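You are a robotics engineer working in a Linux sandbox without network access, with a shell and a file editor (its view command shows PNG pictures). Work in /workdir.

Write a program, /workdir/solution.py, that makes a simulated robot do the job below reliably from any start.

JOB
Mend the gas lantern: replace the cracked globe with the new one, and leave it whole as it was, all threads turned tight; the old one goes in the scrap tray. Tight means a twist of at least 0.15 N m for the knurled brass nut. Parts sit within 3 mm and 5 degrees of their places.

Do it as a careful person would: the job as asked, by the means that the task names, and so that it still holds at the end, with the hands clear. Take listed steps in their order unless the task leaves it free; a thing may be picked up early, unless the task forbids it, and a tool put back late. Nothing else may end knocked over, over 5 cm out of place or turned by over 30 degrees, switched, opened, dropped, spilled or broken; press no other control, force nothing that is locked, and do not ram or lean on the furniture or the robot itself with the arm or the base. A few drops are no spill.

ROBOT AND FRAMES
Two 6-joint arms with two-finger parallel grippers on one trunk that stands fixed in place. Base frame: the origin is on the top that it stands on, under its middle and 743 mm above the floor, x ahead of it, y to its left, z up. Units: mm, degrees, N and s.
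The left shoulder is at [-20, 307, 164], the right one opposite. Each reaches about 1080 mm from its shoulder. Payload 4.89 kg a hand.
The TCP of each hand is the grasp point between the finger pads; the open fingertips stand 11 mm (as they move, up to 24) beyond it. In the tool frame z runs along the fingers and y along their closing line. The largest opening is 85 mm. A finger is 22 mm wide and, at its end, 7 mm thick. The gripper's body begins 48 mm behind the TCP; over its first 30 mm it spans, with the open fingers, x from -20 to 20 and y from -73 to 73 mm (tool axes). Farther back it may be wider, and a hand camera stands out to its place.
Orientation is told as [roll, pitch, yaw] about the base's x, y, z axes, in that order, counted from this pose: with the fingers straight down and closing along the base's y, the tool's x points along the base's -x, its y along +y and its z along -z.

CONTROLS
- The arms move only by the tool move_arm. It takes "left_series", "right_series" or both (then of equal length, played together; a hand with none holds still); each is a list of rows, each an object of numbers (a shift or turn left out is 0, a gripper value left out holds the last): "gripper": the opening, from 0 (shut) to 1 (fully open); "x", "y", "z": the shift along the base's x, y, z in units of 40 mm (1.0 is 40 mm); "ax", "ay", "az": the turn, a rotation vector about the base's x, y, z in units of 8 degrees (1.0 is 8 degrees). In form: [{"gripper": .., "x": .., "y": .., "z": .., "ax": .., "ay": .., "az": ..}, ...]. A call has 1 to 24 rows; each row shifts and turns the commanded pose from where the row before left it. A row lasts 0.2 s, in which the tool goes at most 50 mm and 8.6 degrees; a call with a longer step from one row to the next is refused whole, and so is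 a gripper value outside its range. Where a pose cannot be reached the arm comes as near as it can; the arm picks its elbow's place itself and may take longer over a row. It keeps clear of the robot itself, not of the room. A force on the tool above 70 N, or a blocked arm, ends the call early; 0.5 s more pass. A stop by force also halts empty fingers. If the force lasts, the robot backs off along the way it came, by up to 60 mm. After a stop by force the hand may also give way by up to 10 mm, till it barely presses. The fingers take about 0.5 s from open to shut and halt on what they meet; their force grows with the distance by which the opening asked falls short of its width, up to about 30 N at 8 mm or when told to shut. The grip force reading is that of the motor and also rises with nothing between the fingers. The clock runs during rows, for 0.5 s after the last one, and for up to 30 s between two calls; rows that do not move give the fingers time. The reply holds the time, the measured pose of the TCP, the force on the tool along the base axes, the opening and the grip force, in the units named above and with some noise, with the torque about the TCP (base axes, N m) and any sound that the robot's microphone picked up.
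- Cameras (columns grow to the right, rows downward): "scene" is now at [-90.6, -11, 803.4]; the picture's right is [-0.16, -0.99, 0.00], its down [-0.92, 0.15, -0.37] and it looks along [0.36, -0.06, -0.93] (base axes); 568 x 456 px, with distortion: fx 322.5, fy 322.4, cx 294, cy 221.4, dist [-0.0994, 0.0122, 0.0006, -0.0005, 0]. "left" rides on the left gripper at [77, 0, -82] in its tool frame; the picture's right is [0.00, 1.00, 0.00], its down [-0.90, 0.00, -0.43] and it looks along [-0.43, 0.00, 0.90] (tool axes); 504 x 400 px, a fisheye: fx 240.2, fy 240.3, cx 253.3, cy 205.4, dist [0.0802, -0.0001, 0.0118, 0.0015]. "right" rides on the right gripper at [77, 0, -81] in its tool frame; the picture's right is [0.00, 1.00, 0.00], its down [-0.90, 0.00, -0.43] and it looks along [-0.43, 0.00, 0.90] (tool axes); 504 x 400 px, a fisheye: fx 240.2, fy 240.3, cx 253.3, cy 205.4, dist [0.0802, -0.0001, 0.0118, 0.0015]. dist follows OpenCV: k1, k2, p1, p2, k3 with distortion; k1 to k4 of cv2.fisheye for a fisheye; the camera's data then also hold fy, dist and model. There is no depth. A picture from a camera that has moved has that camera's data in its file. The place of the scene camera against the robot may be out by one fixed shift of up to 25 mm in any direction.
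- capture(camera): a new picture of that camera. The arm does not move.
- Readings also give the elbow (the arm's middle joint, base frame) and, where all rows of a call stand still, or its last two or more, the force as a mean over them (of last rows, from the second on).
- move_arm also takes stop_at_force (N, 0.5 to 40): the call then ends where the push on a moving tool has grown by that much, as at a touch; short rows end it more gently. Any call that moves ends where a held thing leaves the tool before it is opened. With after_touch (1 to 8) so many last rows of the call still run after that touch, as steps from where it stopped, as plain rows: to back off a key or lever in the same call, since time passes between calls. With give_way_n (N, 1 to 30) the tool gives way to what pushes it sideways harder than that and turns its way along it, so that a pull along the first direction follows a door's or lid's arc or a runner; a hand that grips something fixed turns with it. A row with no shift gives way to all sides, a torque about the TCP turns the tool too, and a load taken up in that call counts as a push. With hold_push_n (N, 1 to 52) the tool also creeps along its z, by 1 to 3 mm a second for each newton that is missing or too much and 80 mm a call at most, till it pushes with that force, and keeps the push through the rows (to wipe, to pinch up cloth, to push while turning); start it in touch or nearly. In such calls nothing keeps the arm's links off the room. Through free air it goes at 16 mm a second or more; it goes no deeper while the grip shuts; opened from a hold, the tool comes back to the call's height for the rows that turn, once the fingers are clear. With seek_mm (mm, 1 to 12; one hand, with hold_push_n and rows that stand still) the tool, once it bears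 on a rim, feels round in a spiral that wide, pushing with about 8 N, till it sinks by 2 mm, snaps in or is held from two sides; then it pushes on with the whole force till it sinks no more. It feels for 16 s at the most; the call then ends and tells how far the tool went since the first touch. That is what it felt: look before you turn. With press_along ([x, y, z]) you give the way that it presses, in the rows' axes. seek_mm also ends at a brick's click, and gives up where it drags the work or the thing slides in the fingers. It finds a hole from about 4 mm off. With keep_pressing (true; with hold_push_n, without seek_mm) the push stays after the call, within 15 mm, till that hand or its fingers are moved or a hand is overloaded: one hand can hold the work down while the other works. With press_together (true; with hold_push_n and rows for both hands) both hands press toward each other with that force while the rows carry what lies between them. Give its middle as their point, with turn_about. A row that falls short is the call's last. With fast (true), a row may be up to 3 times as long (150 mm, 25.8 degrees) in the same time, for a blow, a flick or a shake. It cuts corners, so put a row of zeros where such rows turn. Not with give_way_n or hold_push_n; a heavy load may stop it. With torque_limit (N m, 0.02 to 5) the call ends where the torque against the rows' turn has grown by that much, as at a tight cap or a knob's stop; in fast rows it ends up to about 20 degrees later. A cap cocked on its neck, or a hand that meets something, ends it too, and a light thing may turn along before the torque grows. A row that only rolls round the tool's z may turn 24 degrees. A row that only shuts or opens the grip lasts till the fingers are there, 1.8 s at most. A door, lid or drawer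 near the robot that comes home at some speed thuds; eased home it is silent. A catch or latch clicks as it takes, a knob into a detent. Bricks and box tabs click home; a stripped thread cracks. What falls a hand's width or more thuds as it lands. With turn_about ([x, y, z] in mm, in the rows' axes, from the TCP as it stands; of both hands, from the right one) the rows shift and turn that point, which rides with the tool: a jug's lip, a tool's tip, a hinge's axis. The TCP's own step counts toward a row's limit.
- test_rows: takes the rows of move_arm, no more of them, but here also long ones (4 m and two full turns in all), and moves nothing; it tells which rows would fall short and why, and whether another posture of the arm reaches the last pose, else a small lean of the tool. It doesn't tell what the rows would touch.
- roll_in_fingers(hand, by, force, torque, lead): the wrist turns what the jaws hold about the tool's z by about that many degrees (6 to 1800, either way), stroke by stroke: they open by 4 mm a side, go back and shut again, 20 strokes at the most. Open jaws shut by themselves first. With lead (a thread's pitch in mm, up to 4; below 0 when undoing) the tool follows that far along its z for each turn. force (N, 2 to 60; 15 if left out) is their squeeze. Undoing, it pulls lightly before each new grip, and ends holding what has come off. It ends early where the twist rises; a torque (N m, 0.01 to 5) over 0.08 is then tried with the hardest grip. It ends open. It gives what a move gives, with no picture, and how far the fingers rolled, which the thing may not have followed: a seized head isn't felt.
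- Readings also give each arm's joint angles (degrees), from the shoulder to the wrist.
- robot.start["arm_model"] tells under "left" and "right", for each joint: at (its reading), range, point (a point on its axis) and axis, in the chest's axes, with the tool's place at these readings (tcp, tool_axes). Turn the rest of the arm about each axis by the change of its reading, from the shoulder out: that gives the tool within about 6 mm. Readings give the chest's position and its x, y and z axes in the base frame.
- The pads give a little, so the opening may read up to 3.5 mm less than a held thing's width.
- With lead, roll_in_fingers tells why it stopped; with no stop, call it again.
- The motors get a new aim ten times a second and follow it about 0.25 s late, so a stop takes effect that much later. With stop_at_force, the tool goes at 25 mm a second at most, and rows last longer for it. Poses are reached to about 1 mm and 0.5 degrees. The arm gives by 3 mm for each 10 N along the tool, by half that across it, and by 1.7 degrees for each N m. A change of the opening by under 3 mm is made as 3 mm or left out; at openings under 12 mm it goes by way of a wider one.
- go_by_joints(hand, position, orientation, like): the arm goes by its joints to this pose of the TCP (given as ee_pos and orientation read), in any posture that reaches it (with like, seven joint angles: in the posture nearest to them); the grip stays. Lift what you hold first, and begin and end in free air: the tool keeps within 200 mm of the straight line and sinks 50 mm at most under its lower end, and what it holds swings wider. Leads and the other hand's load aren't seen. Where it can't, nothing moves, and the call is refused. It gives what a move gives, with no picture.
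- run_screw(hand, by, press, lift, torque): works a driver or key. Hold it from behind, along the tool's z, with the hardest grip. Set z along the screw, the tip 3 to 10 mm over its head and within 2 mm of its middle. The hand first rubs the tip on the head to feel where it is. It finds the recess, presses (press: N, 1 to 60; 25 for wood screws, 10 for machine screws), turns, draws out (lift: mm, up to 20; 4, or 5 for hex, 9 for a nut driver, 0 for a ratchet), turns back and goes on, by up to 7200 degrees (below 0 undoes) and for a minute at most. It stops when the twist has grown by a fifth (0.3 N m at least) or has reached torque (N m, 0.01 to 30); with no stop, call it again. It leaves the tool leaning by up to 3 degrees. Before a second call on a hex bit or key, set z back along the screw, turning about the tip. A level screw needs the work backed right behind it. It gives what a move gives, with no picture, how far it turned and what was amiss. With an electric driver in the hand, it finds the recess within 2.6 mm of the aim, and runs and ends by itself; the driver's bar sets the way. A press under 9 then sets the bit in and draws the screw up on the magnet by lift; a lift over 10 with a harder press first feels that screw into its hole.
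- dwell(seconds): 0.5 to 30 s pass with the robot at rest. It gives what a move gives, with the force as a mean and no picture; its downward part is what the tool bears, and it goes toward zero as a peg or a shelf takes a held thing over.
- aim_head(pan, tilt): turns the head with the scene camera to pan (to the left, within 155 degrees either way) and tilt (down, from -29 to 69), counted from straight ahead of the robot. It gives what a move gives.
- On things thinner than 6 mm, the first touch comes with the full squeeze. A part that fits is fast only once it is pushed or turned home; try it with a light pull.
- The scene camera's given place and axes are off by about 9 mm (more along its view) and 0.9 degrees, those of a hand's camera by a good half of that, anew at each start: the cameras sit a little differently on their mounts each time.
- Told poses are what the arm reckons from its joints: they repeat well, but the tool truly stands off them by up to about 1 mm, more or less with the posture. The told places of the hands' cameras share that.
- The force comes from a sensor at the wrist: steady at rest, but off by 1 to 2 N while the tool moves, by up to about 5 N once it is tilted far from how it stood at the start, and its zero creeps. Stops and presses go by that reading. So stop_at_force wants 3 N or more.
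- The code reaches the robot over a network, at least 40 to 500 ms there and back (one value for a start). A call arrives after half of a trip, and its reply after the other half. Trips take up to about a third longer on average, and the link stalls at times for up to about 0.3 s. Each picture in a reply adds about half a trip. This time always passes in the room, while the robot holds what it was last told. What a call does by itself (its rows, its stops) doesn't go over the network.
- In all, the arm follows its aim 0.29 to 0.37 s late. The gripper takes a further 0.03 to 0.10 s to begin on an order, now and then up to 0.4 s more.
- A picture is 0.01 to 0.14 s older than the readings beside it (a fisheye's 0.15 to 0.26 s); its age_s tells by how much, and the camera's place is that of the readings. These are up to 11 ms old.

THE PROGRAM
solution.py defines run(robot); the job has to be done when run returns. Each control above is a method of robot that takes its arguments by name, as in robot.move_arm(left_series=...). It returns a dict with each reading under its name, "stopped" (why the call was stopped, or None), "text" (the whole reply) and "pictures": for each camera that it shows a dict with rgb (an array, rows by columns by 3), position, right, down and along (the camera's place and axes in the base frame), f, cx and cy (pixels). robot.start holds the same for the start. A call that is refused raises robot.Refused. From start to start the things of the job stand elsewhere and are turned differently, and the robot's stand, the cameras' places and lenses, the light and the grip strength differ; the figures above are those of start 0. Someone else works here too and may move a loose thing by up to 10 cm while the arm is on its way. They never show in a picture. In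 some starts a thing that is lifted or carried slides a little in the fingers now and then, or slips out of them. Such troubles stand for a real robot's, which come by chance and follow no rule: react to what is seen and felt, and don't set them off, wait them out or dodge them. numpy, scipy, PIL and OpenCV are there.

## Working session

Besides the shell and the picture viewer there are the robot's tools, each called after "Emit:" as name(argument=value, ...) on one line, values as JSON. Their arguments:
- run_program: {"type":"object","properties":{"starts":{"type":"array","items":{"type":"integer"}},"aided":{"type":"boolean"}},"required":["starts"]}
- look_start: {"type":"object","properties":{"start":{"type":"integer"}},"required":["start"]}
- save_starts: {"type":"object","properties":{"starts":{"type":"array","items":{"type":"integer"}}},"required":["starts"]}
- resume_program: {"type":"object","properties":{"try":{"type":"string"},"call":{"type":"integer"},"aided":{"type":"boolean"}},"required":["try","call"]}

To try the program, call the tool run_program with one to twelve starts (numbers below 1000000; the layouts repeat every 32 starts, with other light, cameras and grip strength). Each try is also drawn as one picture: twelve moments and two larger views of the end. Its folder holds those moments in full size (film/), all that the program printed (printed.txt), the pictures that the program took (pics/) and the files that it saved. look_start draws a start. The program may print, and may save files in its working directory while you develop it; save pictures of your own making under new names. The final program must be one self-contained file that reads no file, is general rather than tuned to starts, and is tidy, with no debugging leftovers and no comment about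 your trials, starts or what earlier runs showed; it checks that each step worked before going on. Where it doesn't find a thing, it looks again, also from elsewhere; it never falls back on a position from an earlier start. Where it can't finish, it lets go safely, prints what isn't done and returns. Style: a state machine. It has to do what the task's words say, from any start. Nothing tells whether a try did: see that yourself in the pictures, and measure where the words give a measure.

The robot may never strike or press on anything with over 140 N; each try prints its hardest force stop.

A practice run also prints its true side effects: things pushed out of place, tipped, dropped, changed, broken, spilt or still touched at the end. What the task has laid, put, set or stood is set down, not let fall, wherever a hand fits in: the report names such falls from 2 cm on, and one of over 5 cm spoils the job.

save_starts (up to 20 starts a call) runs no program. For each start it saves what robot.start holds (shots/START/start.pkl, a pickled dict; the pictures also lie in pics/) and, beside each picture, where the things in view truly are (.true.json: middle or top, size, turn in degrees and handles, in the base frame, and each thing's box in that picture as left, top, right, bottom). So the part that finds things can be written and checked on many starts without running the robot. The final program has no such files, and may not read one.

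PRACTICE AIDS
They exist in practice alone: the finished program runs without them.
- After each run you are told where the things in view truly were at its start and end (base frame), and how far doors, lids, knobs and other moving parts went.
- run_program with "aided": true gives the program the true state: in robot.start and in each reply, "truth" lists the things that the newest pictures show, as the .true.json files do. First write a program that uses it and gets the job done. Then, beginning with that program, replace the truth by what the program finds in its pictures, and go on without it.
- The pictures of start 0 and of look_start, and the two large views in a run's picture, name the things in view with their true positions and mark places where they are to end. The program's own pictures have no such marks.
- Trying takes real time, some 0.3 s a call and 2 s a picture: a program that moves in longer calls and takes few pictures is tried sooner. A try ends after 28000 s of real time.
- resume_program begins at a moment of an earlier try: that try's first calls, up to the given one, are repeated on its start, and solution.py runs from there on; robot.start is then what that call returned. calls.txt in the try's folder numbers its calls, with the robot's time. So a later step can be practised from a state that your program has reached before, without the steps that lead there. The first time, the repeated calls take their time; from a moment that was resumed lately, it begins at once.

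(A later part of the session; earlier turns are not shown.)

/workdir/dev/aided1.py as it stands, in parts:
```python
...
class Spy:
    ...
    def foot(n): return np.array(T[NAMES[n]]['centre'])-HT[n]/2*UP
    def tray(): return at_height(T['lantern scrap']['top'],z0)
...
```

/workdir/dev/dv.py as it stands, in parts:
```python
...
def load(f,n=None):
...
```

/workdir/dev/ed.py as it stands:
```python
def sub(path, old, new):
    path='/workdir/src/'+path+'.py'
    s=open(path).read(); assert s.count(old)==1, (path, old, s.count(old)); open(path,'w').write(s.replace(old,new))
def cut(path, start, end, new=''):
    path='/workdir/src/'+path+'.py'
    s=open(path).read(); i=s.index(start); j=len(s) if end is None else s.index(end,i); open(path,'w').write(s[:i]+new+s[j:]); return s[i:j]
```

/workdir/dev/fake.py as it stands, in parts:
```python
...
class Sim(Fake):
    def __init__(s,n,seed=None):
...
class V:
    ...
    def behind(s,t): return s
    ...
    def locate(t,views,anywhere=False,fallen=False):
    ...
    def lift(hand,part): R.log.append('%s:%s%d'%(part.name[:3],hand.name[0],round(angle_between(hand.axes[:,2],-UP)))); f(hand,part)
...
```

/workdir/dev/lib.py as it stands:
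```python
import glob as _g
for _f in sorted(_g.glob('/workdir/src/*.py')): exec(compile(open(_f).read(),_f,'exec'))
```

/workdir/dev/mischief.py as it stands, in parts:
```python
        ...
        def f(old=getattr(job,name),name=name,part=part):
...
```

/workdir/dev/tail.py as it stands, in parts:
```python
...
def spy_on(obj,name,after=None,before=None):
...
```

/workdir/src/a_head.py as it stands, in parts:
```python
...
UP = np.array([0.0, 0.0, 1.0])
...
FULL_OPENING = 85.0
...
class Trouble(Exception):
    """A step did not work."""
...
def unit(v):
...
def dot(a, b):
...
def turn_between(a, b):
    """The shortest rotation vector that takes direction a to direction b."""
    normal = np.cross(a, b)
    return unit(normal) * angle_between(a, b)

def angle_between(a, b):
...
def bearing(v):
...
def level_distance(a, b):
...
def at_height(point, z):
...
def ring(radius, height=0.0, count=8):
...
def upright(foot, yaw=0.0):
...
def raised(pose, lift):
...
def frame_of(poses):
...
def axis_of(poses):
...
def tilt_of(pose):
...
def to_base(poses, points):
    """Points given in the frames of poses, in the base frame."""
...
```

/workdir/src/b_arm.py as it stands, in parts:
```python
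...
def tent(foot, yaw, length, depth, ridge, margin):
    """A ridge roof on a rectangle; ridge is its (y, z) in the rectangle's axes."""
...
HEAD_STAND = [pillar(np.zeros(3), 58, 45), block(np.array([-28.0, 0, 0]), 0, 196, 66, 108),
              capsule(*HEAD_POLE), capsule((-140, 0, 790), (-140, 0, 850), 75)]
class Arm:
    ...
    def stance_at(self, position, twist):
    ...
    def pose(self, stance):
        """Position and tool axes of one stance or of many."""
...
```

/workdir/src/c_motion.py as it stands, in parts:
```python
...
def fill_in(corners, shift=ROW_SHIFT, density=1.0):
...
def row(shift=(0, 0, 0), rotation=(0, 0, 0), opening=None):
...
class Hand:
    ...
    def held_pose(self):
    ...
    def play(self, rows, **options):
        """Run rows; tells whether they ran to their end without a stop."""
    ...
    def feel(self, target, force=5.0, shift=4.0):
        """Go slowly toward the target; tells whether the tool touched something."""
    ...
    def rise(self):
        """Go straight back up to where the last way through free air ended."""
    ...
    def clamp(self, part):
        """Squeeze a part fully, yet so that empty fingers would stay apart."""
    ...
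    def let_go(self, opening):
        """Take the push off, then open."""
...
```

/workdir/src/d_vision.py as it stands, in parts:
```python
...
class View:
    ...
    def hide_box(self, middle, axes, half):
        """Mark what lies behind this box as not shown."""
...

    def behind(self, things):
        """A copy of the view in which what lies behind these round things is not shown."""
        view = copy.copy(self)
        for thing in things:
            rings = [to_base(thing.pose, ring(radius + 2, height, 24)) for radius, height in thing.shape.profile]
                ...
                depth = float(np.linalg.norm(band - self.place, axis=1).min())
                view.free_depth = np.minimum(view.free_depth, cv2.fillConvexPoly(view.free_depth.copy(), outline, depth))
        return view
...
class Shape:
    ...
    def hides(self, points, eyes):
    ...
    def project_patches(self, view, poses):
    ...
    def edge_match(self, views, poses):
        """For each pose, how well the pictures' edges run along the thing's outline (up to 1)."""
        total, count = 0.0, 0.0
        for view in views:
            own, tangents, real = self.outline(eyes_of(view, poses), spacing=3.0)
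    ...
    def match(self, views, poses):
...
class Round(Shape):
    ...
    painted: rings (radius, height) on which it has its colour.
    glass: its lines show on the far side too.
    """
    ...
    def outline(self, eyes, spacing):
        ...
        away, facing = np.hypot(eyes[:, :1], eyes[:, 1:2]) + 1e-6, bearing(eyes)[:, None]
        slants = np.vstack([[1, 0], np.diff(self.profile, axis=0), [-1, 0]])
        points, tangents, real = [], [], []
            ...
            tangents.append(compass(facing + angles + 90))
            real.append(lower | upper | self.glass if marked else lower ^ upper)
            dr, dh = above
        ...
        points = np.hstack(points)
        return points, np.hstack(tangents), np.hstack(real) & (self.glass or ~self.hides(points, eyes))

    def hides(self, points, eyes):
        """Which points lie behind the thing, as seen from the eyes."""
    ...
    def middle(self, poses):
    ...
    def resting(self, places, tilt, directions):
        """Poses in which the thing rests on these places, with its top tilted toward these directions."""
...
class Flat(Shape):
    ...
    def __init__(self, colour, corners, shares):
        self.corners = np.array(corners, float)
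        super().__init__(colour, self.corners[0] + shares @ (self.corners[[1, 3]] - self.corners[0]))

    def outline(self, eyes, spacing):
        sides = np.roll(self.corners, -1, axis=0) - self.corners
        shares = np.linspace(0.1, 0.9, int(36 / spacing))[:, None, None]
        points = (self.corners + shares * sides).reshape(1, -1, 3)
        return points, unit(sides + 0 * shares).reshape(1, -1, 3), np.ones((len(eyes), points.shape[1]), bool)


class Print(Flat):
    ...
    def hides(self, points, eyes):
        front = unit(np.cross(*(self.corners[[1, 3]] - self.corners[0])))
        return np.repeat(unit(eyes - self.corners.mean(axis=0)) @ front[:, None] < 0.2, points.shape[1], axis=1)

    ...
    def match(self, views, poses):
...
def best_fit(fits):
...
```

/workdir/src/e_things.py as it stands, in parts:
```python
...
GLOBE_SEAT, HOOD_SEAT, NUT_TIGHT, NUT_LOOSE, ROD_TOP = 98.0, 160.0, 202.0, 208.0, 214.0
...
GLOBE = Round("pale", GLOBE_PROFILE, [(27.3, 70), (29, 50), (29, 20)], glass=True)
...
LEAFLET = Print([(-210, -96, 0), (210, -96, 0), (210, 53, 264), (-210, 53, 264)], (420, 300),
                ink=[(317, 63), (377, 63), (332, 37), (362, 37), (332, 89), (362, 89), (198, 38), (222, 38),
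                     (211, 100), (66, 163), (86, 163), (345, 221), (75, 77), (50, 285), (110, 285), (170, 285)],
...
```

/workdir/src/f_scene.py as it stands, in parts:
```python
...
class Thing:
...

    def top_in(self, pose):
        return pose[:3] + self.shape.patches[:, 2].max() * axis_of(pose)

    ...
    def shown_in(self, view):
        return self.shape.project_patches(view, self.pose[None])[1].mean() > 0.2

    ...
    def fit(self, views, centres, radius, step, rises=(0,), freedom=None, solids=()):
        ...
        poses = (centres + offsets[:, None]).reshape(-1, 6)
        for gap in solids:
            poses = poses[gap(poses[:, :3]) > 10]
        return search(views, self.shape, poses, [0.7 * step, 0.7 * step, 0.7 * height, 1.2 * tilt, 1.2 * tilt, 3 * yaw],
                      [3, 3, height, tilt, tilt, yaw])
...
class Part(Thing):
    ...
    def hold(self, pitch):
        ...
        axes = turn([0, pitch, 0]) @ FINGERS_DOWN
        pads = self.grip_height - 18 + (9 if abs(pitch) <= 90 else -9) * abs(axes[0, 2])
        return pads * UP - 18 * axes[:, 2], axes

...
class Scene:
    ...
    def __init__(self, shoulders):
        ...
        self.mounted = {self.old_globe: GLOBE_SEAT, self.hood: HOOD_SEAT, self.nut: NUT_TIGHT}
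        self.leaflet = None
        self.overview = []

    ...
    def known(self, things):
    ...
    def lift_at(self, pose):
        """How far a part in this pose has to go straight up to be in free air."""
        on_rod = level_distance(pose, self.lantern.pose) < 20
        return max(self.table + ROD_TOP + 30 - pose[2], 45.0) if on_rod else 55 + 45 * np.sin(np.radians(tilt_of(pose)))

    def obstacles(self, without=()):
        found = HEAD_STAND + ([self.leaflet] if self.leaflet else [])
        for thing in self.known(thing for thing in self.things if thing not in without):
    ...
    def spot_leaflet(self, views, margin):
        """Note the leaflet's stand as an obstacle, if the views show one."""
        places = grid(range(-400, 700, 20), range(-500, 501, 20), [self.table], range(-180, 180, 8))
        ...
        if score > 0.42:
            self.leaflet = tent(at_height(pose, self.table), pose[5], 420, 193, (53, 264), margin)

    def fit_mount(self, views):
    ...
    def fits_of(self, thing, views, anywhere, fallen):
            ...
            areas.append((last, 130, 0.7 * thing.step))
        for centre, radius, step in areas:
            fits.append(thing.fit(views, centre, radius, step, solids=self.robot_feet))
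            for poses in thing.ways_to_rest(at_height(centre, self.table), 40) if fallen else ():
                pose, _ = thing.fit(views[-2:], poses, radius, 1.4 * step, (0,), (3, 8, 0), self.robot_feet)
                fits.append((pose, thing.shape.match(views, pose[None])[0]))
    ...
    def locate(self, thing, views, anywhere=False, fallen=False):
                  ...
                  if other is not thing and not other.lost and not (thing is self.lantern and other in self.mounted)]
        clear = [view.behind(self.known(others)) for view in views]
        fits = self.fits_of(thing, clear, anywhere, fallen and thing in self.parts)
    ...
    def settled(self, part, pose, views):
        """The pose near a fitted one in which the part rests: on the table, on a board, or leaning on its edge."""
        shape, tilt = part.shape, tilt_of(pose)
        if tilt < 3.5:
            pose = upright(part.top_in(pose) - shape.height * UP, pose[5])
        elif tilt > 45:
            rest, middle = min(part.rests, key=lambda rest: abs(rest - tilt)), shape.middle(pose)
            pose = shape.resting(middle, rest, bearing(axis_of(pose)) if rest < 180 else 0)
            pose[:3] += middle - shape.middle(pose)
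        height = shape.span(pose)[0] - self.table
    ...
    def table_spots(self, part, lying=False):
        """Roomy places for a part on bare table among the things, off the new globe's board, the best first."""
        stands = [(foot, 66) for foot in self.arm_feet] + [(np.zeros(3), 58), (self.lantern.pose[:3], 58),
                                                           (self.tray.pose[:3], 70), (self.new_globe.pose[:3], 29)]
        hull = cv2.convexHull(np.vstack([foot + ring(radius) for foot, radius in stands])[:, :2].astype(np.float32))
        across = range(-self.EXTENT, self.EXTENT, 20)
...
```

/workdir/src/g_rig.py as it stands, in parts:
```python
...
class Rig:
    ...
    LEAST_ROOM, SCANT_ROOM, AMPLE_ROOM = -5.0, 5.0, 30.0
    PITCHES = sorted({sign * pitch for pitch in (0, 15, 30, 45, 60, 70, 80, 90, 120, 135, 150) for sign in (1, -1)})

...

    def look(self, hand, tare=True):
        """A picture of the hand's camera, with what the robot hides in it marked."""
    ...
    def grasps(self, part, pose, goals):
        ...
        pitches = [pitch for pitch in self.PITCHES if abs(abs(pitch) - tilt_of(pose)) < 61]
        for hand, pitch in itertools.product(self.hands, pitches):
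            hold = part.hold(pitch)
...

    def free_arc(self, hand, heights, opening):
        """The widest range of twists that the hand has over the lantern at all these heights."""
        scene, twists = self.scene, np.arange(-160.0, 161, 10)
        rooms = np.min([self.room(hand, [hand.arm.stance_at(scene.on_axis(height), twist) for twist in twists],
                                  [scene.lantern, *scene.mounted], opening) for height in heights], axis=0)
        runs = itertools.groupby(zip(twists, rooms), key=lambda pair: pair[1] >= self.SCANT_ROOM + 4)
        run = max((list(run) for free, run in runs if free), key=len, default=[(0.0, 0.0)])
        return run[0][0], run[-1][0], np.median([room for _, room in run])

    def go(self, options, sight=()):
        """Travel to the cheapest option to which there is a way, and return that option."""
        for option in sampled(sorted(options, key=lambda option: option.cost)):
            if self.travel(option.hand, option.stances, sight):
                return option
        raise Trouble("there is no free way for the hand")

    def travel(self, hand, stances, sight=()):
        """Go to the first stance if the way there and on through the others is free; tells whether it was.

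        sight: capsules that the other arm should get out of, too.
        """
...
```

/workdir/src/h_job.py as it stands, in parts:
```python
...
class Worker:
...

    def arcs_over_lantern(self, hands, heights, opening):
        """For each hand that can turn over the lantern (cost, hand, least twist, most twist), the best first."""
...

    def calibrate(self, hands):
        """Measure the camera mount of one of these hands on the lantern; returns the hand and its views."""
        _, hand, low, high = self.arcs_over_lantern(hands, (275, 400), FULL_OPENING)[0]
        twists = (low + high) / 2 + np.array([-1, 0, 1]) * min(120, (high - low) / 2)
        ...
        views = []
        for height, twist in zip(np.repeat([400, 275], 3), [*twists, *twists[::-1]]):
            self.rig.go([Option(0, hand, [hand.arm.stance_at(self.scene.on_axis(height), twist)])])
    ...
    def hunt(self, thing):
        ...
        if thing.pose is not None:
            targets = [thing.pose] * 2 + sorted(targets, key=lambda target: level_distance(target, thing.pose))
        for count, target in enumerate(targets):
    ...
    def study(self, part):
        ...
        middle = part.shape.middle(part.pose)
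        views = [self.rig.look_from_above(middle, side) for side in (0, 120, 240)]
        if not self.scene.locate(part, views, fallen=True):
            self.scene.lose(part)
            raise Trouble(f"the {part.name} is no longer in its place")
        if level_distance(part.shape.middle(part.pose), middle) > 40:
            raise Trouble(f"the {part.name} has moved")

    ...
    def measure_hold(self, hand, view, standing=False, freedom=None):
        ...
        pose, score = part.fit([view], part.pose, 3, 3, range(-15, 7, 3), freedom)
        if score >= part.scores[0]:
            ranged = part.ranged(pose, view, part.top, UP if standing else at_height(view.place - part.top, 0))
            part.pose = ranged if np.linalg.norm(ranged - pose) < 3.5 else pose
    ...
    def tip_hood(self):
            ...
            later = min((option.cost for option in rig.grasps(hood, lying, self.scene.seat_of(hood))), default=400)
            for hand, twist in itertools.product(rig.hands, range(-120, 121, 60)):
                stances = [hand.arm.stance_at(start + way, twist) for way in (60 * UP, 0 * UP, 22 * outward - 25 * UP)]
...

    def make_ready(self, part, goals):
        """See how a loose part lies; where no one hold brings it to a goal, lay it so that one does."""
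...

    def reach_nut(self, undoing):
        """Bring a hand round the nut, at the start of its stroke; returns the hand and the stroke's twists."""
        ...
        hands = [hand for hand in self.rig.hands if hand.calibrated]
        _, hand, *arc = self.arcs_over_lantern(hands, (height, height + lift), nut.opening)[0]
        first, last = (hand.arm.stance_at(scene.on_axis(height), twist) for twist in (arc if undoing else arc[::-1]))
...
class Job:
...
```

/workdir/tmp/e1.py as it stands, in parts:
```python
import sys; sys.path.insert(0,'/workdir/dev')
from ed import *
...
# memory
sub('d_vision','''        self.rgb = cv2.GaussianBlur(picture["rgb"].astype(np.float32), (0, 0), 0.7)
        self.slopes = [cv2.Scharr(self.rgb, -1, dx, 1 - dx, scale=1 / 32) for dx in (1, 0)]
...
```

```bash
cd /workdir && cat > tmp/e.py <<'E'
import sys; sys.path.insert(0,'/workdir/dev')
from ed import *
sub('a_head','''    normal = np.cross(a, b)
    return unit(normal) * angle_between(a, b)''','''    return unit(np.cross(a, b) + [1e-8, 0, 0]) * angle_between(a, b)''')
sub('d_vision','''    def behind(self, things):
        """A copy of the view in which what lies behind these round things is not shown."""
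        view = copy.copy(self)
''','''    def behind(self, things, boxes=()):
        """A copy of the view in which what lies behind these round things and boxes is not shown."""
        view = copy.copy(self)
        free = view.free_depth = self.free_depth.copy()
        for box in boxes:
            view.hide_box(*box)
''')
sub('d_vision','''                view.free_depth = np.minimum(view.free_depth, cv2.fillConvexPoly(view.free_depth.copy(), outline, depth))''',
'''                np.minimum(free, cv2.fillConvexPoly(free.copy(), outline, depth), out=free)''')
sub('d_vision','''        total, count = 0.0, 0.0
''','''        total, count = 0.0, 1e-6
''')
sub('d_vision','''    glass: its lines show on the far side too.''','''    glass: seen from above its top, its lines show on the far side too.''')
sub('d_vision','''        slants = np.vstack([[1, 0], np.diff''','''        clear = self.glass & (eyes[:, 2:] > 0.7 * away)
        slants = np.vstack([[1, 0], np.diff''')
sub('d_vision','lower | upper | self.glass if','lower | upper | clear if')
sub('d_vision','(self.glass or ~self.hides(points, eyes))','(clear | ~self.hides(points, eyes))')
sub('d_vision','''        self.corners = np.array(corners, float)
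        super().__init__(colour, self.corners[0] + shares @ (self.corners[[1, 3]] - self.corners[0]))
''','''        self.corners = np.array(corners, float)
        self.sides = self.corners[[1, 3]] - self.corners[0]
        self.front = unit(np.cross(*self.sides))
        super().__init__(colour, self.corners[0] + shares @ self.sides)

    def box(self, pose):
        """The rectangle in this pose as a thin box: middle, axes, half sizes."""
        axes = frame_of(pose) @ np.column_stack([*unit(self.sides), self.front])
        return to_base(pose, self.corners).mean(axis=0), axes, np.r_[np.linalg.norm(self.sides, axis=1) / 2 + 3, 1]
''')
sub('d_vision','''        front = unit(np.cross(*(self.corners[[1, 3]] - self.corners[0])))
        return np.repeat(unit(eyes - self.corners.mean(axis=0)) @ front[:, None] < 0.2, points.shape[1], axis=1)''',
'''        return np.repeat(unit(eyes - self.corners.mean(axis=0)) @ self.front[:, None] < 0.2, points.shape[1], axis=1)''')
sub('f_scene','''    def top_in(self, pose):
        return pose[:3] + self.shape.patches[:, 2].max() * axis_of(pose)''','''    def top_in(self, poses):
        return poses[..., :3] + self.shape.patches[:, 2].max() * axis_of(poses)''')
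sub('f_scene','''        return self.shape.project_patches(view, self.pose[None])[1].mean() > 0.2''',
'''        looks_down = view.axes[2, 2] < -0.2
        return looks_down and self.shape.project_patches(view, self.pose[None])[1].mean() > 0.2''')
sub('f_scene','''        for gap in solids:
            poses = poses[gap(poses[:, :3]) > 10]
''','''        if solids:
            ends = np.stack([poses[:, :3], self.top_in(poses)])
            gaps = np.min([gap(ends) for gap in solids], axis=(0, 1))
            poses = poses[gaps >= min(10, gaps.max())]
''')
sub('f_scene','''        pads = self.grip_height - 18 + (9 if abs(pitch) <= 90 else -9) * abs(axes[0, 2])
        return pads * UP - 18 * axes[:, 2], axes''','''        rise = min(self.shape.height / 5, 9) if abs(pitch) <= 90 else -9
        pads = (self.grip_height - 18 + rise * abs(axes[0, 2])) * UP
        return pads - 18 * axes[:, 2], axes''')
sub('f_scene','''        self.leaflet = None
''','''        self.stands, self.sheets = [], []
''')
sub('f_scene','''        found = HEAD_STAND + ([self.leaflet] if self.leaflet else [])''','''        found = HEAD_STAND + self.stands''')
sub('f_scene','''        """Note the leaflet's stand as an obstacle, if the views show one."""''','''        """If the views show a leaflet, note its stand as an obstacle and its sheet as a screen."""''')
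sub('f_scene','''            self.leaflet = tent(at_height(pose, self.table), pose[5], 420, 193, (53, 264), margin)
''','''            self.stands = [tent(at_height(pose, self.table), pose[5], 420, 193, (53, 264), margin)]
            self.sheets = [LEAFLET.box(pose)]
''')
sub('f_scene','''        stands = [(foot, 66) for foot in self.arm_feet] + [(np.zeros(3), 58), (self.lantern.pose[:3], 58),
                                                           (self.tray.pose[:3], 70), (self.new_globe.pose[:3], 29)]
        hull = cv2.convexHull(np.vstack([foot + ring(radius) for foot, radius in stands])''','''        feet = [(foot, 66) for foot in self.arm_feet] + [(np.zeros(3), 58), (self.lantern.pose[:3], 58),
                                                         (self.tray.pose[:3], 70), (self.new_globe.pose[:3], 29)]
        hull = cv2.convexHull(np.vstack([foot + ring(radius) for foot, radius in feet])''')
sub('f_scene','''        for centre, radius, step in areas:
            fits.append(thing.fit(views, centre, radius, step, solids=self.robot_feet))''','''        solids = self.robot_feet + self.stands
        for centre, radius, step in areas:
            fits.append(thing.fit(views, centre, radius, step, solids=solids))''')
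sub('f_scene','''1.4 * step, (0,), (3, 8, 0), self.robot_feet)''','''1.4 * step, freedom=(3, 8, 0), solids=solids)''')
sub('f_scene','''[view.behind(self.known(others)) for view in views]''','''[view.behind(self.known(others), self.sheets) for view in views]''')
sub('f_scene','''        on_rod = level_distance(pose, self.lantern.pose) < 20
        return max(self.table + ROD_TOP + 30 - pose[2], 45.0) if on_rod else 55 + 45 * np.sin(np.radians(tilt_of(pose)))''',
'''        if level_distance(pose, self.lantern.pose) < 20:
            return max(self.table + ROD_TOP + 30 - pose[2], 45.0)
        return 55 + 45 * np.sin(np.radians(tilt_of(pose)))''')
sub('g_rig','''    def look(self, hand, tare=True):''','''    def able_hands(self):
        """The hands whose camera's mount is measured, or can be."""
        return [hand for hand in self.hands if hand.calibrated or self.free_arc(hand, self.SURVEY, FULL_OPENING)]

    def look(self, hand, tare=True):''')
sub('g_rig','''    PITCHES =''','''    SURVEY = (400, 275)
    PITCHES =''')
sub('g_rig','itertools.product(self.hands, pitches)','itertools.product(self.able_hands(), pitches)')
cut('g_rig','''    def free_arc(''','''    def go(''','''    def free_arc(self, hand, heights, opening):
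        """The widest range of twists over the lantern at all these heights, and its cost; None if it is too narrow."""
        scene, twists = self.scene, np.arange(-160.0, 161, 10)
        rooms = np.min([self.room(hand, [hand.arm.stance_at(scene.on_axis(height), twist) for twist in twists],
                                  [scene.lantern, *scene.mounted], opening) for height in heights], axis=0)
        runs = itertools.groupby(zip(twists, rooms), key=lambda pair: pair[1] >= self.SCANT_ROOM + 4)
        twists, rooms = zip(*max((list(run) for free, run in runs if free), key=len, default=[(0.0, 0.0)]))
        if twists[-1] - twists[0] < 60:
            return None
        stance = hand.arm.stance_at(scene.on_axis(min(heights)), hand.stance[3])
        return twists[0], twists[-1], self.effort(hand, stance, np.median(rooms)) - 0.2 * (twists[-1] - twists[0])

    def best_arc(self, hands, heights, opening):
        """Which of the hands can turn best over the lantern, with its least and its most twist."""
        arcs = [(hand, *arc) for hand in hands if (arc := self.free_arc(hand, heights, opening))]
        if not arcs:
            raise Trouble("no hand has room to turn over the lantern")
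        return min(arcs, key=lambda arc: arc[-1])[:-1]

''')
cut('h_job','    def arcs_over_lantern(','    def calibrate(self, hands)')
sub('h_job','_, hand, low, high = self.arcs_over_lantern(hands, (275, 400), FULL_OPENING)[0]','hand, low, high = self.rig.best_arc(hands, Rig.SURVEY, FULL_OPENING)')
sub('h_job','np.repeat([400, 275], 3)','np.repeat(Rig.SURVEY, 3)')
sub('h_job','_, hand, *arc = self.arcs_over_lantern(hands, (height, height + lift), nut.opening)[0]','hand, *arc = self.rig.best_arc(hands, (height, height + lift), nut.opening)')
sub('h_job','itertools.product(rig.hands, range(-120','itertools.product(rig.able_hands(), range(-120')
sub('h_job','''        views = [self.rig.look_from_above(middle, side) for side in (0, 120, 240)]
        if not self.scene.locate(part, views, fallen=True):
            self.scene.lose(part)
''','''        self.scene.lose(part)
        views = [self.rig.look_from_above(middle, side) for side in (0, 120, 240)]
        if not self.scene.locate(part, views, fallen=True):
''')
sub('h_job','''        if score >= part.scores[0]:
''','''        if score >= max(part.scores[0], part.shape.match([view], part.pose[None])[0] + 0.03):
''')
E
python tmp/e.py; sed -i 's/sc.leaflet=tent(\(.*\),margin)$/sc.stands=[tent(\1,margin)]/' dev/fake.py; grep -n "stands\|arcs_over" dev/fake.py; cd dev; cat > t45.py <<'E'
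from dv import *
import re
def leaf(sc,run):
    m=re.findall(r'LEAF \[(.*?)\] (\S+)',open(f'/workdir/runs/{run}/calls.log').read())
    if m:
        p=upright(np.array(m[-1][0].split(),float),float(m[-1][1])); sc.stands=[tent(p[:3],p[5],420,193,(53,264),5)]; sc.sheets=[LEAFLET.box(p)]
if __name__=='__main__':
  run='021_start148'
  for seq in([278,282,286,292,296,300,304,308,312],[319,323,327],[362,366]):
    views=[]
    for k,n in enumerate(seq):
        v=load(run,n); sc=v.sc; leaf(sc,run); g=sc.new_globe
        views=views[-5:]+[v.behind([sc.lantern,sc.nut,sc.hood,sc.old_globe],sc.sheets)]
        t=time.time(); fits=sc.fits_of(g,views,k>0,True); T=[565,-176]
        ok=[f for f in fits if level_distance(GLOBE.middle(f[0]),T)<6 and tilt_of(f[0])>70]; no=[f for f in fits if level_distance(GLOBE.middle(f[0]),T)>40]
        print(n,'%.1fs'%(time.time()-t),[('%.2f'%best_fit(x)[1],GLOBE.middle(best_fit(x)[0]).round().tolist(),round(tilt_of(best_fit(x)[0]))) for x in(fits,ok,no) if x])
E
python t45.py
```

```text
63:        if n in LEAF: sc.stands=[tent(at_height(LEAF[n],R.z0),LEAF[n][2],420,193,(53,264),margin)]
278 1.7s [('0.30', [465.0, -118.0, 33.0], 81), ('0.30', [465.0, -118.0, 33.0], 81)]
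282 6.3s [('0.44', [565.0, -176.0, 23.0], 91), ('0.44', [565.0, -176.0, 23.0], 91), ('0.25', [297.0, -52.0, 26.0], 17)]
286 7.5s [('0.46', [565.0, -176.0, 23.0], 91), ('0.46', [565.0, -176.0, 23.0], 91), ('0.29', [291.0, -55.0, 29.0], 18)]
292 9.1s [('0.47', [564.0, -175.0, 23.0], 91), ('0.47', [564.0, -175.0, 23.0], 91), ('0.30', [21.0, -90.0, 30.0], 9)]
296 10.7s [('0.49', [565.0, -175.0, 23.0], 91), ('0.49', [565.0, -175.0, 23.0], 91), ('0.11', [495.0, -150.0, 27.0], 11)]
300 11.8s [('0.48', [565.0, -175.0, 23.0], 91), ('0.48', [565.0, -175.0, 23.0], 91), ('0.12', [487.0, -146.0, 31.0], 11)]
304 11.5s [('0.39', [122.0, -465.0, 28.0], 85), ('0.39', [122.0, -465.0, 28.0], 85)]
308 11.6s [('0.39', [122.0, -463.0, 32.0], 85), ('0.39', [122.0, -463.0, 32.0], 85)]
312 11.5s [('0.43', [565.0, -174.0, 23.0], 93), ('0.43', [565.0, -174.0, 23.0], 93), ('0.23', [329.0, -442.0, 35.0], 9)]
319 1.5s [('0.45', [566.0, -176.0, 27.0], 93), ('0.45', [566.0, -176.0, 27.0], 93), ('0.21', [501.0, -152.0, 34.0], 11)]
323 6.0s [('0.41', [564.0, -176.0, 24.0], 91), ('0.41', [564.0, -176.0, 24.0], 91), ('0.29', [293.0, -61.0, 30.0], 21)]
327 7.6s [('0.45', [564.0, -175.0, 24.0], 92), ('0.45', [564.0, -175.0, 24.0], 92), ('0.09', [490.0, -158.0, 29.0], 13)]
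362 1.6s [('0.39', [565.0, -177.0, 24.0], 91), ('0.39', [565.0, -177.0, 24.0], 91), ('0.18', [487.0, -146.0, 33.0], 8)]
366 6.3s [('0.43', [565.0, -176.0, 22.0], 92), ('0.43', [565.0, -176.0, 22.0], 92), ('0.28', [300.0, -55.0, 29.0], 17)]
```

```bash
cd /workdir && cat > tmp/e.py <<'E'
import sys; sys.path.insert(0,'/workdir/dev')
from ed import *
sub('f_scene','''        """The pose near a fitted one in which the part rests: on the table, on a board, or leaning on its edge."""
''','''        """The pose near a fitted one in which the part rests: on the table, on a board, or leaning on its edge.

        The ends of a fallen globe look alike; the one nearer to where its foot was is taken for the foot.
        """
''')
sub('f_scene','''            pose = shape.resting(middle, rest, bearing(axis_of(pose)) if rest < 180 else 0)
''','''            reverse = shape is GLOBE and part.pose is not None and dot(axis_of(pose), middle - part.pose[:3]) < 0
            pose = shape.resting(middle, rest, bearing(axis_of(pose)) + 180 * reverse if rest < 180 else 0)
''')
sub('h_job','[thing.pose] * 2 +','[thing.pose] * 3 +')
cut('h_job','    def make_ready(','    def reach_nut(','''    def lay_anew(self, part, goals):
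        """Move a part to a free place from where it can go on to a goal, upright if a hold allows that."""
        for lying in (False, True):
            stops = [spot for spot in self.scene.table_spots(part, lying)[:10] if self.rig.grasps(part, spot, goals)]
            if self.rig.grasps(part, part.pose, stops):
                break
        self.put(self.take(part, stops), stops, None)

    def make_ready(self, part, goals):
        """See how a loose part lies, and lay it so that one hold brings it to a goal. The nut has to stand."""
        for _ in range(4):
            self.study(part)
            if part is self.scene.hood and tilt_of(part.pose) > 150:
                self.tip_hood()
            elif part is self.scene.nut and tilt_of(part.pose) > 45 or not self.rig.grasps(part, part.pose, goals):
                self.lay_anew(part, goals[:1])
            else:
                return
        raise Trouble(f"the {part.name} does not stay as it is laid")

    def transfer(self, part, goals, support=None):
        """Bring a part to one of the goals. A hold that cannot serve or has failed twice is given up for another."""
        hand = self.rig.active
        if hand.part is part and (hand.pitch > 105 or self.puts_tried >= 2):
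            self.set_down(hand)
        if hand.part is not part:
            if self.wary and part not in self.scene.mounted:
                self.make_ready(part, goals)
            hand = self.take(part, goals)
        self.puts_tried += 1
        self.put(hand, goals, support)

''')
E
python tmp/e.py; cat dev/fake.py | head -90; cat dev/t36.py | head -40
```

```text
from lay import *
class Sim(Fake):
    def __init__(s,n,seed=None):
        super().__init__(n); s.st={h:dict(p=np.array(s.start[h+'_ee_pos']),a=FINGERS_DOWN.copy(),w=85.) for h in('left','right')}; s.t=0; s.held=None; s.nut=202.; s.log=[]; s.rng=None if seed is None else np.random.default_rng(seed); s.parks=0
    def reply(s,stopped=None,f=0,tq=0):
        r={'stopped':stopped,'t':s.t}
        for h,d in s.st.items():
            r.update({h+'_ee_pos':d['p'].copy(),h+'_orientation':Rotation.from_matrix(d['a']@FINGERS_DOWN).as_euler('xyz',degrees=True),h+'_gripper_width':d['w'],h+'_wrist_force':[0,0,f],h+'_torque':[0,0,tq]})
        return r
    def dwell(s,seconds): s.t+=seconds; return s.reply()
    def test_rows(s,**k):
        assert 1<=len(list(k.values())[0])<=24; return {}
    def move_arm(s,stop_at_force=None,torque_limit=None,**k):
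        h='left' if 'left_series' in k else 'right'; d=s.st[h]; sc=s.sc; s.t+=.8
        for r in k[h+'_series']:
            s.t+=.2; v=np.array([r[c] for c in 'xyz'])*40; w=np.array([r['a'+c] for c in 'xyz'])*8
            assert np.linalg.norm(v)<=50 and np.linalg.norm(w)<=(24 if abs(unit(w)@d['a'][:,2])>.999 else 8.6),(v,w)
            p=d['p']+v; a=turn(w)@d['a']
            if 'gripper' in r:
                s.held=None; d['w']=r['gripper']*85
                for part in sc.parts:
                    if np.linalg.norm(s.T[part][:3]+part.grip_height*UP-p)<14 and d['w']<part.width and d['w']>0: d['w']=part.width; s.held=(h,part,hold_of(s.T[part],p,a))
            d['p'],d['a']=p,a
            if s.held and s.held[0]==h:
                _,part,hold=s.held
                if part is sc.nut and level_distance(p,s.T[sc.lantern])<3 and abs(w[2])>3 and s.T[part][2]<s.z0+210:
                    s.nut=np.clip(s.nut+w[2]/360,201.9,208)
                    if s.nut<202 and torque_limit: return s.reply('torque')
                if part is sc.nut and s.nut<208: s.T[part][2]=s.z0+s.nut; continue
                F=a@hold[1].T; P=s.T[part]=pose_of(p-F@hold[0],F)
                floor=s.z0+(part.seat if level_distance(P,s.T[sc.lantern])<5 else 4 if level_distance(P,s.T[sc.tray])<45 else 0)
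                if P[2]<floor:
                    if stop_at_force: d['p'][2]+=floor-P[2]
                    P[2]=floor
                    if stop_at_force: return s.reply('touch')
            elif stop_at_force and d['w']==0 and p[2]<s.z0+244.1: p[2]=s.z0+244.1; return s.reply('touch')
        return s.reply(f=-5*(s.nut<208 and bool(s.held)),tq=.3*(s.nut<202 and bool(s.held)))
class V:
    place=np.zeros(3); mount=None; colours={'wood':0}
    def shows(s,p): return np.ones(p.shape[:-1])
    def sample(s,a,p): return np.ones(p.shape[:-1])
    def project(s,p): return p
    def behind(s,t): return s
Thing.shown_in=lambda s,v:True
def trial(n,seed=None):
    R=Sim(n,seed); ref=setup(n).scene; job=Job(R); sc=R.sc=job.scene; R.z0=ref.table; rig=job.rig
    R.T={a:b.pose.copy() for a,b in zip(sc.things,ref.things)}; moved=set()
    def look(hand,tare=True):
        hand.rest(); R.t+=.5
        if hand.part: hand.part.pose=hand.held_pose
        return V()
    def locate(t,views,anywhere=False,fallen=False):
        if R.rng and t not in moved and t in(sc.nut,sc.hood,sc.new_globe,sc.tray) and job.step.name.startswith(('FIT','SCRAP')) and R.T[t][2]<50:
            moved.add(t); r=90 if t is sc.tray else t.shape.radius
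            for _ in range(50):
                p=R.T[t][:3]+R.rng.uniform(50,100)*compass(R.rng.uniform(0,360))
                if min(o(p) for o in sc.obstacles([t])+[pillar(h.arm.shoulder,85,0) for h in rig.hands])>r+3: R.T[t][:3]=p; R.log.append(f'mv-{t.name[:3]}{p[:2].astype(int)}'); break
        t.pose=R.T[t].copy(); t.lost=False; sc.mounted.pop(t,None)
        if t.pose[2]>50: sc.mounted[t]=t.seat
        sc.restack(); return True
    rig.look=look; sc.locate=locate; sc.spot_lantern=sc.fit_mount=lambda v:locate(sc.lantern,v)
    def leaf(v,margin):
        if n in LEAF: sc.stands=[tent(at_height(LEAF[n],R.z0),LEAF[n][2],420,193,(53,264),margin)]
    sc.spot_leaflet=leaf
    for p in sc.parts: p.ranged=lambda pose,*a:pose; p.fit=lambda *a,p=p,**k:(R.T[p].copy(),1)
    f=job.worker.lift
    def lift(hand,part): R.log.append('%s:%s%d'%(part.name[:3],hand.name[0],round(angle_between(hand.axes[:,2],-UP)))); f(hand,part)
    job.worker.lift=lift; g=rig.slip_past
    def slip(h,st): ok=g(h,st); R.log.append(h.name[0].upper() if ok else 'x'); return ok
    rig.slip_past=slip
    tr=rig.travel; R.room=[]
    def travel(h,st,*a):
        ok=tr(h,st,*a)
        if ok:
            wo=[t for t in sc.things if t.pose is not None and level_distance(t.pose,h.arm.pose(st[-1])[0])<40]
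            r=rig.room(h,st,wo).min()
            if r<20: R.log.append('<%d>'%r)
        return ok
    rig.travel=travel
    import builtins,lib; lib.print=lambda m:R.log.append('['+m+']') if not m.startswith('The ') and 'has moved' not in m else None
    t=time.time(); job.run(); print(n,seed,'%ds cpu%d'%(R.t,time.time()-t),'yaw%d'%R.T[sc.hood][5],' '.join(R.log)[:420],flush=True)
if __name__=='__main__':
    for a in sys.argv[2:]: trial(int(a),None if sys.argv[1]=='-' else int(sys.argv[1])*100+int(a))
from lay import *
Scene.bareness=staticmethod(lambda p,v:1)
rng=np.random.default_rng(0)
for n in map(int,sys.argv[1:]):
    w=setup(n); sc=w.scene; rig=w.rig
    for h in rig.hands: h.calibrated=True
    out=''
    for part,tilt in((sc.nut,0),(sc.nut,90),(sc.nut,180),(sc.hood,0),(sc.hood,126),(sc.old_globe,90)):
        keep=dict(sc.mounted); sc.mounted.pop(part); res=[]
        while len(res)<8:
            p=sc.lantern.pose[:3]+rng.uniform(80,250)*compass(rng.uniform(0,360))
            if min(o(p) for o in sc.obstacles([part])+sc.robot_feet)<part.shape.radius+3: continue
            part.pose=part.shape.resting(p,tilt,rng.uniform(0,360) if tilt<180 else 0)
            try:
                o=min(w.plan_grasp(part,sc.table_spots(part,True) if tilt==180 else sc.seat_of(part)),key=lambda o:o.cost); res.append('%d'%round(angle_between(o.hold[1][:,2],-UP)))
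            except Trouble: res.append('X')
        out+=' | '+' '.join(res); sc.mounted=keep; sc.restack()
    print(n,out,flush=True)
```

```bash
cd /workdir && cat > dev/mischief.py <<'E'


def extra(job,R):
    w,sc,rig=job.worker,job.scene,job.rig
    rng=np.random.default_rng(int(abs(R.start['left_ee_pos'][0])*10+abs(R.start['pictures']['left']['rgb'].mean()*100)))
    plan={'fit_globe':[90],'fit_hood':[180],'fit_nut':[[90,180][int(rng.integers(2))]]}
    def topple(part,tilt):
        spots=sc.table_spots(part)
        goals=[raised(part.shape.resting(s[:3],tilt,rng.uniform(0,360)),{90:2,126:4,180:58}[tilt]) for s in spots[:10]]
        for hand in [h for h in rig.hands if h.calibrated]:
            for p in ((90,-90) if tilt>90 else (45,-45,60,-60,90,-90)):
                hold=part.hold(p); a=rig.options(hand,part,part.pose,hold)
                if a and any(rig.options(hand,part,g,hold) for g in goals):
                    keep=w.confirm,w.measure_hold; w.confirm=w.measure_hold=lambda *a,**k:None
                    try: w.reach(part,a); hand.clamp(part); w.lift(hand,part)
                    except Trouble as t: print('dev',t); w.back_off(); continue
                    finally: w.confirm,w.measure_hold=keep
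                    o=rig.go([o for g in goals for o in rig.options(hand,part,g,hand.hold)])
                    hand.feel(hand.arm.pose(o.stances[1])[0]); part.pose=o.pose; sc.lose(part)
                    hand.let_go(part.opening); hand.rise(); return True
        print('dev no topple',part.name,tilt,len(a)); return False
    for name,part in(('fit_globe',sc.new_globe),('fit_hood',sc.hood),('fit_nut',sc.nut)):
        def f(old=getattr(job,name),name=name,part=part):
            nxt=old()
            while plan[name]:
                tilt=plan[name].pop(0); job.setbacks[job.step]=0; rig.variety=0
                if topple(part,tilt): raise Trouble('DEV %d at %d'%(tilt,R.n))
            return nxt
        setattr(job,name,f)
    spy_on(w,'study',lambda r,p:tilt_of(p.pose)>5 and print(' study',R.n,p.name,round(tilt_of(p.pose))))
E
cat > dev/drops.py <<'E'


def extra(job,R):
    w,sc,rig=job.worker,job.scene,job.rig
    rng=np.random.default_rng(int(abs(R.start['left_ee_pos'][0])*10+abs(R.start['pictures']['left']['rgb'].mean()*100)))
    when=set(rng.choice(['NUT_ASIDE','HOOD_ASIDE','SCRAP_GLOBE','FIT_GLOBE','FIT_HOOD','FIT_NUT'],3,replace=False))
    for hand in rig.hands:
        def follow(corners,hand=hand,old=hand.follow):
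            if not(hand.part and job.step.name in when): return old(corners)
            when.discard(job.step.name); st=fill_in(corners); k=int(rng.integers(2,max(3,len(st))))
            old(list(st[:k])); z=hand.held_pose[2]; hand.play([row(opening=hand.part.width+4),row(),row(opening=hand.part.width-14)])
            raise Trouble('DEV drop at %d from %d'%(R.n,z))
        hand.follow=follow
    spy_on(w,'study',lambda r,p:tilt_of(p.pose)>5 and print(' study',R.n,p.name,round(tilt_of(p.pose))))
E
sed -i 's/def behind(s,t): return s/def behind(s,*t): return s/; s/^Thing.shown_in=.*/Thing.shown_in=lambda s,v:True; Shape.match=lambda s,v,p:[0]/' dev/fake.py; cd dev; OMP_NUM_THREADS=1 python fake.py - 0 5 13 20; cd ..; ./build tail mischief; grep -h "left the tool" runs/0{0,1,2}*/calls.log | wc -l; for f in $(grep -l "left the tool" runs/0*/calls.log); do echo $f $(grep "left the tool" $f | awk '{print $1,$7}' | tr -d '],' | tr '\n' ';'); done | tail -30
```

```text
0 None 492s cpu10 yaw0 L L L L R R R R R nut:l0 hoo:l0 R cra:l0 <11> new:l0 hoo:l0 nut:l0 L
5 None 526s cpu12 yaw0 L L L L R R R R R nut:l0 hoo:l0 R L cra:r0 R new:l0 hoo:l0 nut:l0 L
13 None 494s cpu7 yaw0 L L L L R R R R nut:r0 hoo:r0 cra:r0 L new:r30 hoo:r0 L nut:r0 x
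20 None 512s cpu9 yaw0 L L L L R R R R R nut:l0 hoo:l0 cra:l0 new:l0 hoo:l0 nut:l0 L
2062 solution.py
17
runs/011_start12/calls.log 92 243.0;
runs/016_start21/calls.log 107 242.8;239 125.7;
runs/016_start25/calls.log 227 100.4;
runs/017_start4/calls.log 181 262.1;
runs/019_start30/calls.log 183 253.3;
runs/020_start114/calls.log 156 284.7;
runs/020_start127/calls.log 209 277.1;
runs/020_start97/calls.log 122 274.1;151 153.4;268 99.0;
runs/020_start99/calls.log 272 171.3;
runs/021_start136/calls.log 264 93.4;298 93.9;
runs/021_start141/calls.log 383 36.5;
runs/021_start148/calls.log 207 265.3;271 135.1;
```

Emit:
run_program(starts=[160,163,166,171,148], aided=true)

```text
start 160: the program ran to its end; ended at 876 s after 482 calls; force stops 0; side effects: none; picture: runs/022_start160/film.png
truly, at the start (base frame, mm): gas lantern tank middle [156.0, -101.0, 104.0], turned 116.0 degrees; new globe middle [188.0, -352.0, 38.0], turned -80.0 degrees; lantern hood middle [156.0, -101.0, 178.0], turned 116.0 degrees; knurled brass nut middle [156.0, -101.0, 208.0], turned 116.0 degrees; cracked globe middle [156.0, -101.0, 130.0], turned 116.0 degrees; lantern scrap top [171.0, 141.0, 1.0], turned 71.0 degrees
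truly, at the end (base frame, mm): gas lantern tank middle [154.0, -100.0, 104.0], turned 115.0 degrees; new globe middle [155.0, -100.0, 130.0], turned -63.0 degrees; lantern hood middle [155.0, -99.0, 177.0], turned 112.0 degrees; knurled brass nut middle [154.0, -100.0, 207.0], turned 152.0 degrees; cracked globe middle [174.0, 140.0, 36.0], turned 99.0 degrees; lantern scrap top [171.0, 141.0, 1.0], turned 71.0 degrees; scrap tray middle [171.0, 141.0, 11.0], turned 71.0 degrees
Setback in trying to fit the new globe: DEV 90 at 253.
 study 271 new globe 90
dev no topple hood 180 0
Setback in trying to put the nut back: the nut has moved.
dev no topple nut 180 0
The nut took 0.22 N m and is 0.1 mm from its first height.
The lantern is mended and the cracked globe is in the scrap tray.
l0 l15 l0 l0 l45 l30 l15 l0 876s

start 163: the program ran to its end; ended at 1582 s after 985 calls; force stops 0; side effects: none; picture: runs/022_start163/film.png
truly, at the start (base frame, mm): gas lantern tank middle [213.0, -37.0, 102.0], turned 86.0 degrees; new globe middle [223.0, -259.0, 36.0], turned -98.0 degrees; lantern hood middle [213.0, -37.0, 176.0], turned 86.0 degrees; knurled brass nut middle [213.0, -37.0, 206.0], turned 86.0 degrees; cracked globe middle [213.0, -37.0, 128.0], turned 86.0 degrees; lantern scrap top [115.0, 178.0, -1.0], turned 72.0 degrees
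truly, at the end (base frame, mm): gas lantern tank middle [213.0, -35.0, 102.0], turned 86.0 degrees; new globe middle [213.0, -35.0, 128.0], turned -70.0 degrees; lantern hood middle [213.0, -35.0, 176.0], turned 28.0 degrees; knurled brass nut middle [213.0, -35.0, 206.0], turned -8.0 degrees; cracked globe middle [116.0, 177.0, 34.0], turned 146.0 degrees; lantern scrap top [115.0, 178.0, -1.0], turned 72.0 degrees; scrap tray middle [115.0, 178.0, 9.0], turned 72.0 degrees; lantern leaflet middle [-248.0, 68.0, 128.0], turned 83.0 degrees
Setback in trying to fit the new globe: DEV 90 at 249.
 study 269 new globe 90
Setback in trying to fit the new globe: the new globe does not go down into its place.
Setback in trying to put the hood back: the hood has moved.
Setback in trying to put the hood back: the right hand did not end its move (stopped in row 3 (right hand): the held thing left the tool; the commanded pose is now the measured one).
dev no topple hood 180 0
!! 484 heard: thud
Setback in trying to put the nut back: the left hand did not end its move (stopped in row 8 (left hand): the held thing left the tool; the commanded pose is now the measured one).
Setback in trying to put the nut back: the nut does not go down into its place.
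Setback in trying to put the nut back: the nut does not go down into its place.
Setback in trying to put the nut back: the nut does not go down into its place.
Setback in trying to put the nut back: the nut does not go down into its place.
 study 669 nut 180
 study 714 nut 90
Setback in trying to put the nut back: DEV 90 at 811.
 study 834 nut 90
The nut took 0.24 N m and is 0.2 mm from its first height.
The lantern is mended and the cracked globe is in the scrap tray.
l0 l0 l0 l0 l45 l45 r0 r0 l0 r6 l11 l60 r30 r9 l45 l60 r0 1581s

start 166: the program ran to its end; ended at 791 s after 479 calls; force stops 0; side effects: none; picture: runs/022_start166/film.png
truly, at the start (base frame, mm): gas lantern tank middle [178.0, -46.0, 104.0], turned -73.0 degrees; new globe middle [66.0, 197.0, 38.0], turned -141.0 degrees; lantern hood middle [178.0, -46.0, 178.0], turned -73.0 degrees; knurled brass nut middle [178.0, -46.0, 208.0], turned -73.0 degrees; cracked globe middle [178.0, -46.0, 130.0], turned -73.0 degrees; lantern scrap top [30.0, -265.0, 1.0], turned -92.0 degrees; lantern leaflet middle [461.0, 103.0, 129.0], turned -65.0 degrees; keep carton short first flap middle [828.0, 35.0, 210.0], turned to 120.0 degrees (shut 0.0, open 190.0)
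truly, at the end (base frame, mm): gas lantern tank middle [179.0, -47.0, 104.0], turned -72.0 degrees; new globe middle [179.0, -47.0, 130.0], turned 131.0 degrees; lantern hood middle [179.0, -47.0, 177.0], turned -73.0 degrees; knurled brass nut middle [179.0, -47.0, 207.0], turned 137.0 degrees; cracked globe middle [29.0, -268.0, 36.0], turned -14.0 degrees; lantern scrap top [30.0, -265.0, 1.0], turned -92.0 degrees; scrap tray middle [30.0, -265.0, 11.0], turned -92.0 degrees
truly, parts that move: keep carton short first flap turns from 0 (shut) to 190 (open) degrees: 120 at the start, 120 to 120 on the way, 120 at the end
Setback in trying to fit the new globe: DEV 90 at 250.
 study 268 new globe 90
dev no topple hood 180 0
Setback in trying to put the nut back: the nut is no longer in its place.
dev no topple nut 180 0
The nut took 0.23 N m and is 0.1 mm from its first height.
The lantern is mended and the cracked globe is in the scrap tray.
l0 l0 l0 l0 l45 l30 l5 l0 791s

start 171: the program ran to its end; ended at 788 s after 463 calls; force stops 0; side effects: none; picture: runs/022_start171/film.png
truly, at the start (base frame, mm): gas lantern tank middle [144.0, 27.0, 105.0], turned -126.0 degrees; new globe middle [37.0, 217.0, 36.0], turned -173.0 degrees; lantern hood middle [144.0, 27.0, 179.0], turned -126.0 degrees; knurled brass nut middle [144.0, 27.0, 209.0], turned -126.0 degrees; cracked globe middle [144.0, 27.0, 131.0], turned -126.0 degrees; lantern scrap top [-2.0, -256.0, 2.0], turned -62.0 degrees; keep carton short first flap middle [793.0, -8.0, 212.0], turned to 120.0 degrees (shut 0.0, open 190.0); lantern leaflet middle [453.0, -9.0, 131.0], turned -82.0 degrees
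truly, at the end (base frame, mm): gas lantern tank middle [145.0, 29.0, 105.0], turned -129.0 degrees; new globe middle [144.0, 29.0, 131.0], turned 179.0 degrees; lantern hood middle [145.0, 29.0, 179.0], turned -126.0 degrees; knurled brass nut middle [145.0, 29.0, 209.0], turned -132.0 degrees; cracked globe middle [-1.0, -259.0, 37.0], turned -64.0 degrees; lantern scrap top [-2.0, -256.0, 2.0], turned -62.0 degrees; scrap tray middle [-2.0, -256.0, 12.0], turned -62.0 degrees
truly, parts that move: keep carton short first flap turns from 0 (shut) to 190 (open) degrees: 120 at the start, 120 to 120 on the way, 120 at the end
Setback in trying to fit the new globe: DEV 90 at 251.
 study 269 new globe 90
dev no topple hood 180 0
dev no topple nut 180 0
The nut took 0.23 N m and is 0.1 mm from its first height.
The lantern is mended and the cracked globe is in the scrap tray.
l0 l0 l0 l8 l45 l45 l0 l0 788s

start 148: the program ran to its end; ended at 980 s after 596 calls; force stops 0; side effects: none; picture: runs/022_start148/film.png
truly, at the start (base frame, mm): gas lantern tank middle [274.0, -24.0, 104.0], turned 95.0 degrees; new globe middle [505.0, -183.0, 36.0], turned 72.0 degrees; lantern hood middle [274.0, -24.0, 178.0], turned 95.0 degrees; knurled brass nut middle [274.0, -24.0, 208.0], turned 95.0 degrees; cracked globe middle [274.0, -24.0, 130.0], turned 95.0 degrees; lantern scrap top [104.0, 203.0, 1.0], turned 142.0 degrees; spare globe board middle [494.0, -112.0, 0.0], turned 129.0 degrees
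truly, at the end (base frame, mm): gas lantern tank middle [275.0, -25.0, 104.0], turned 97.0 degrees; new globe middle [275.0, -24.0, 130.0], turned -159.0 degrees; lantern hood middle [274.0, -25.0, 178.0], turned -10.0 degrees; knurled brass nut middle [275.0, -25.0, 208.0], turned 21.0 degrees; cracked globe middle [101.0, 202.0, 36.0], turned 85.0 degrees; lantern scrap top [102.0, 200.0, 1.0], turned 142.0 degrees; scrap tray middle [102.0, 200.0, 11.0], turned 142.0 degrees
Setback in trying to fit the new globe: the new globe does not go down into its place.
Setback in trying to fit the new globe: the new globe does not go down into its place.
Setback in trying to fit the new globe: DEV 90 at 356.
 study 374 new globe 90
dev no topple hood 180 0
Setback in trying to put the nut back: the nut does not go down into its place.
dev no topple nut 180 0
The nut took 0.26 N m and is 0.0 mm from its first height.
The lantern is mended and the cracked globe is in the scrap tray.
l0 l0 l0 l9 r15 l60 r20 r0 r26 979s
```

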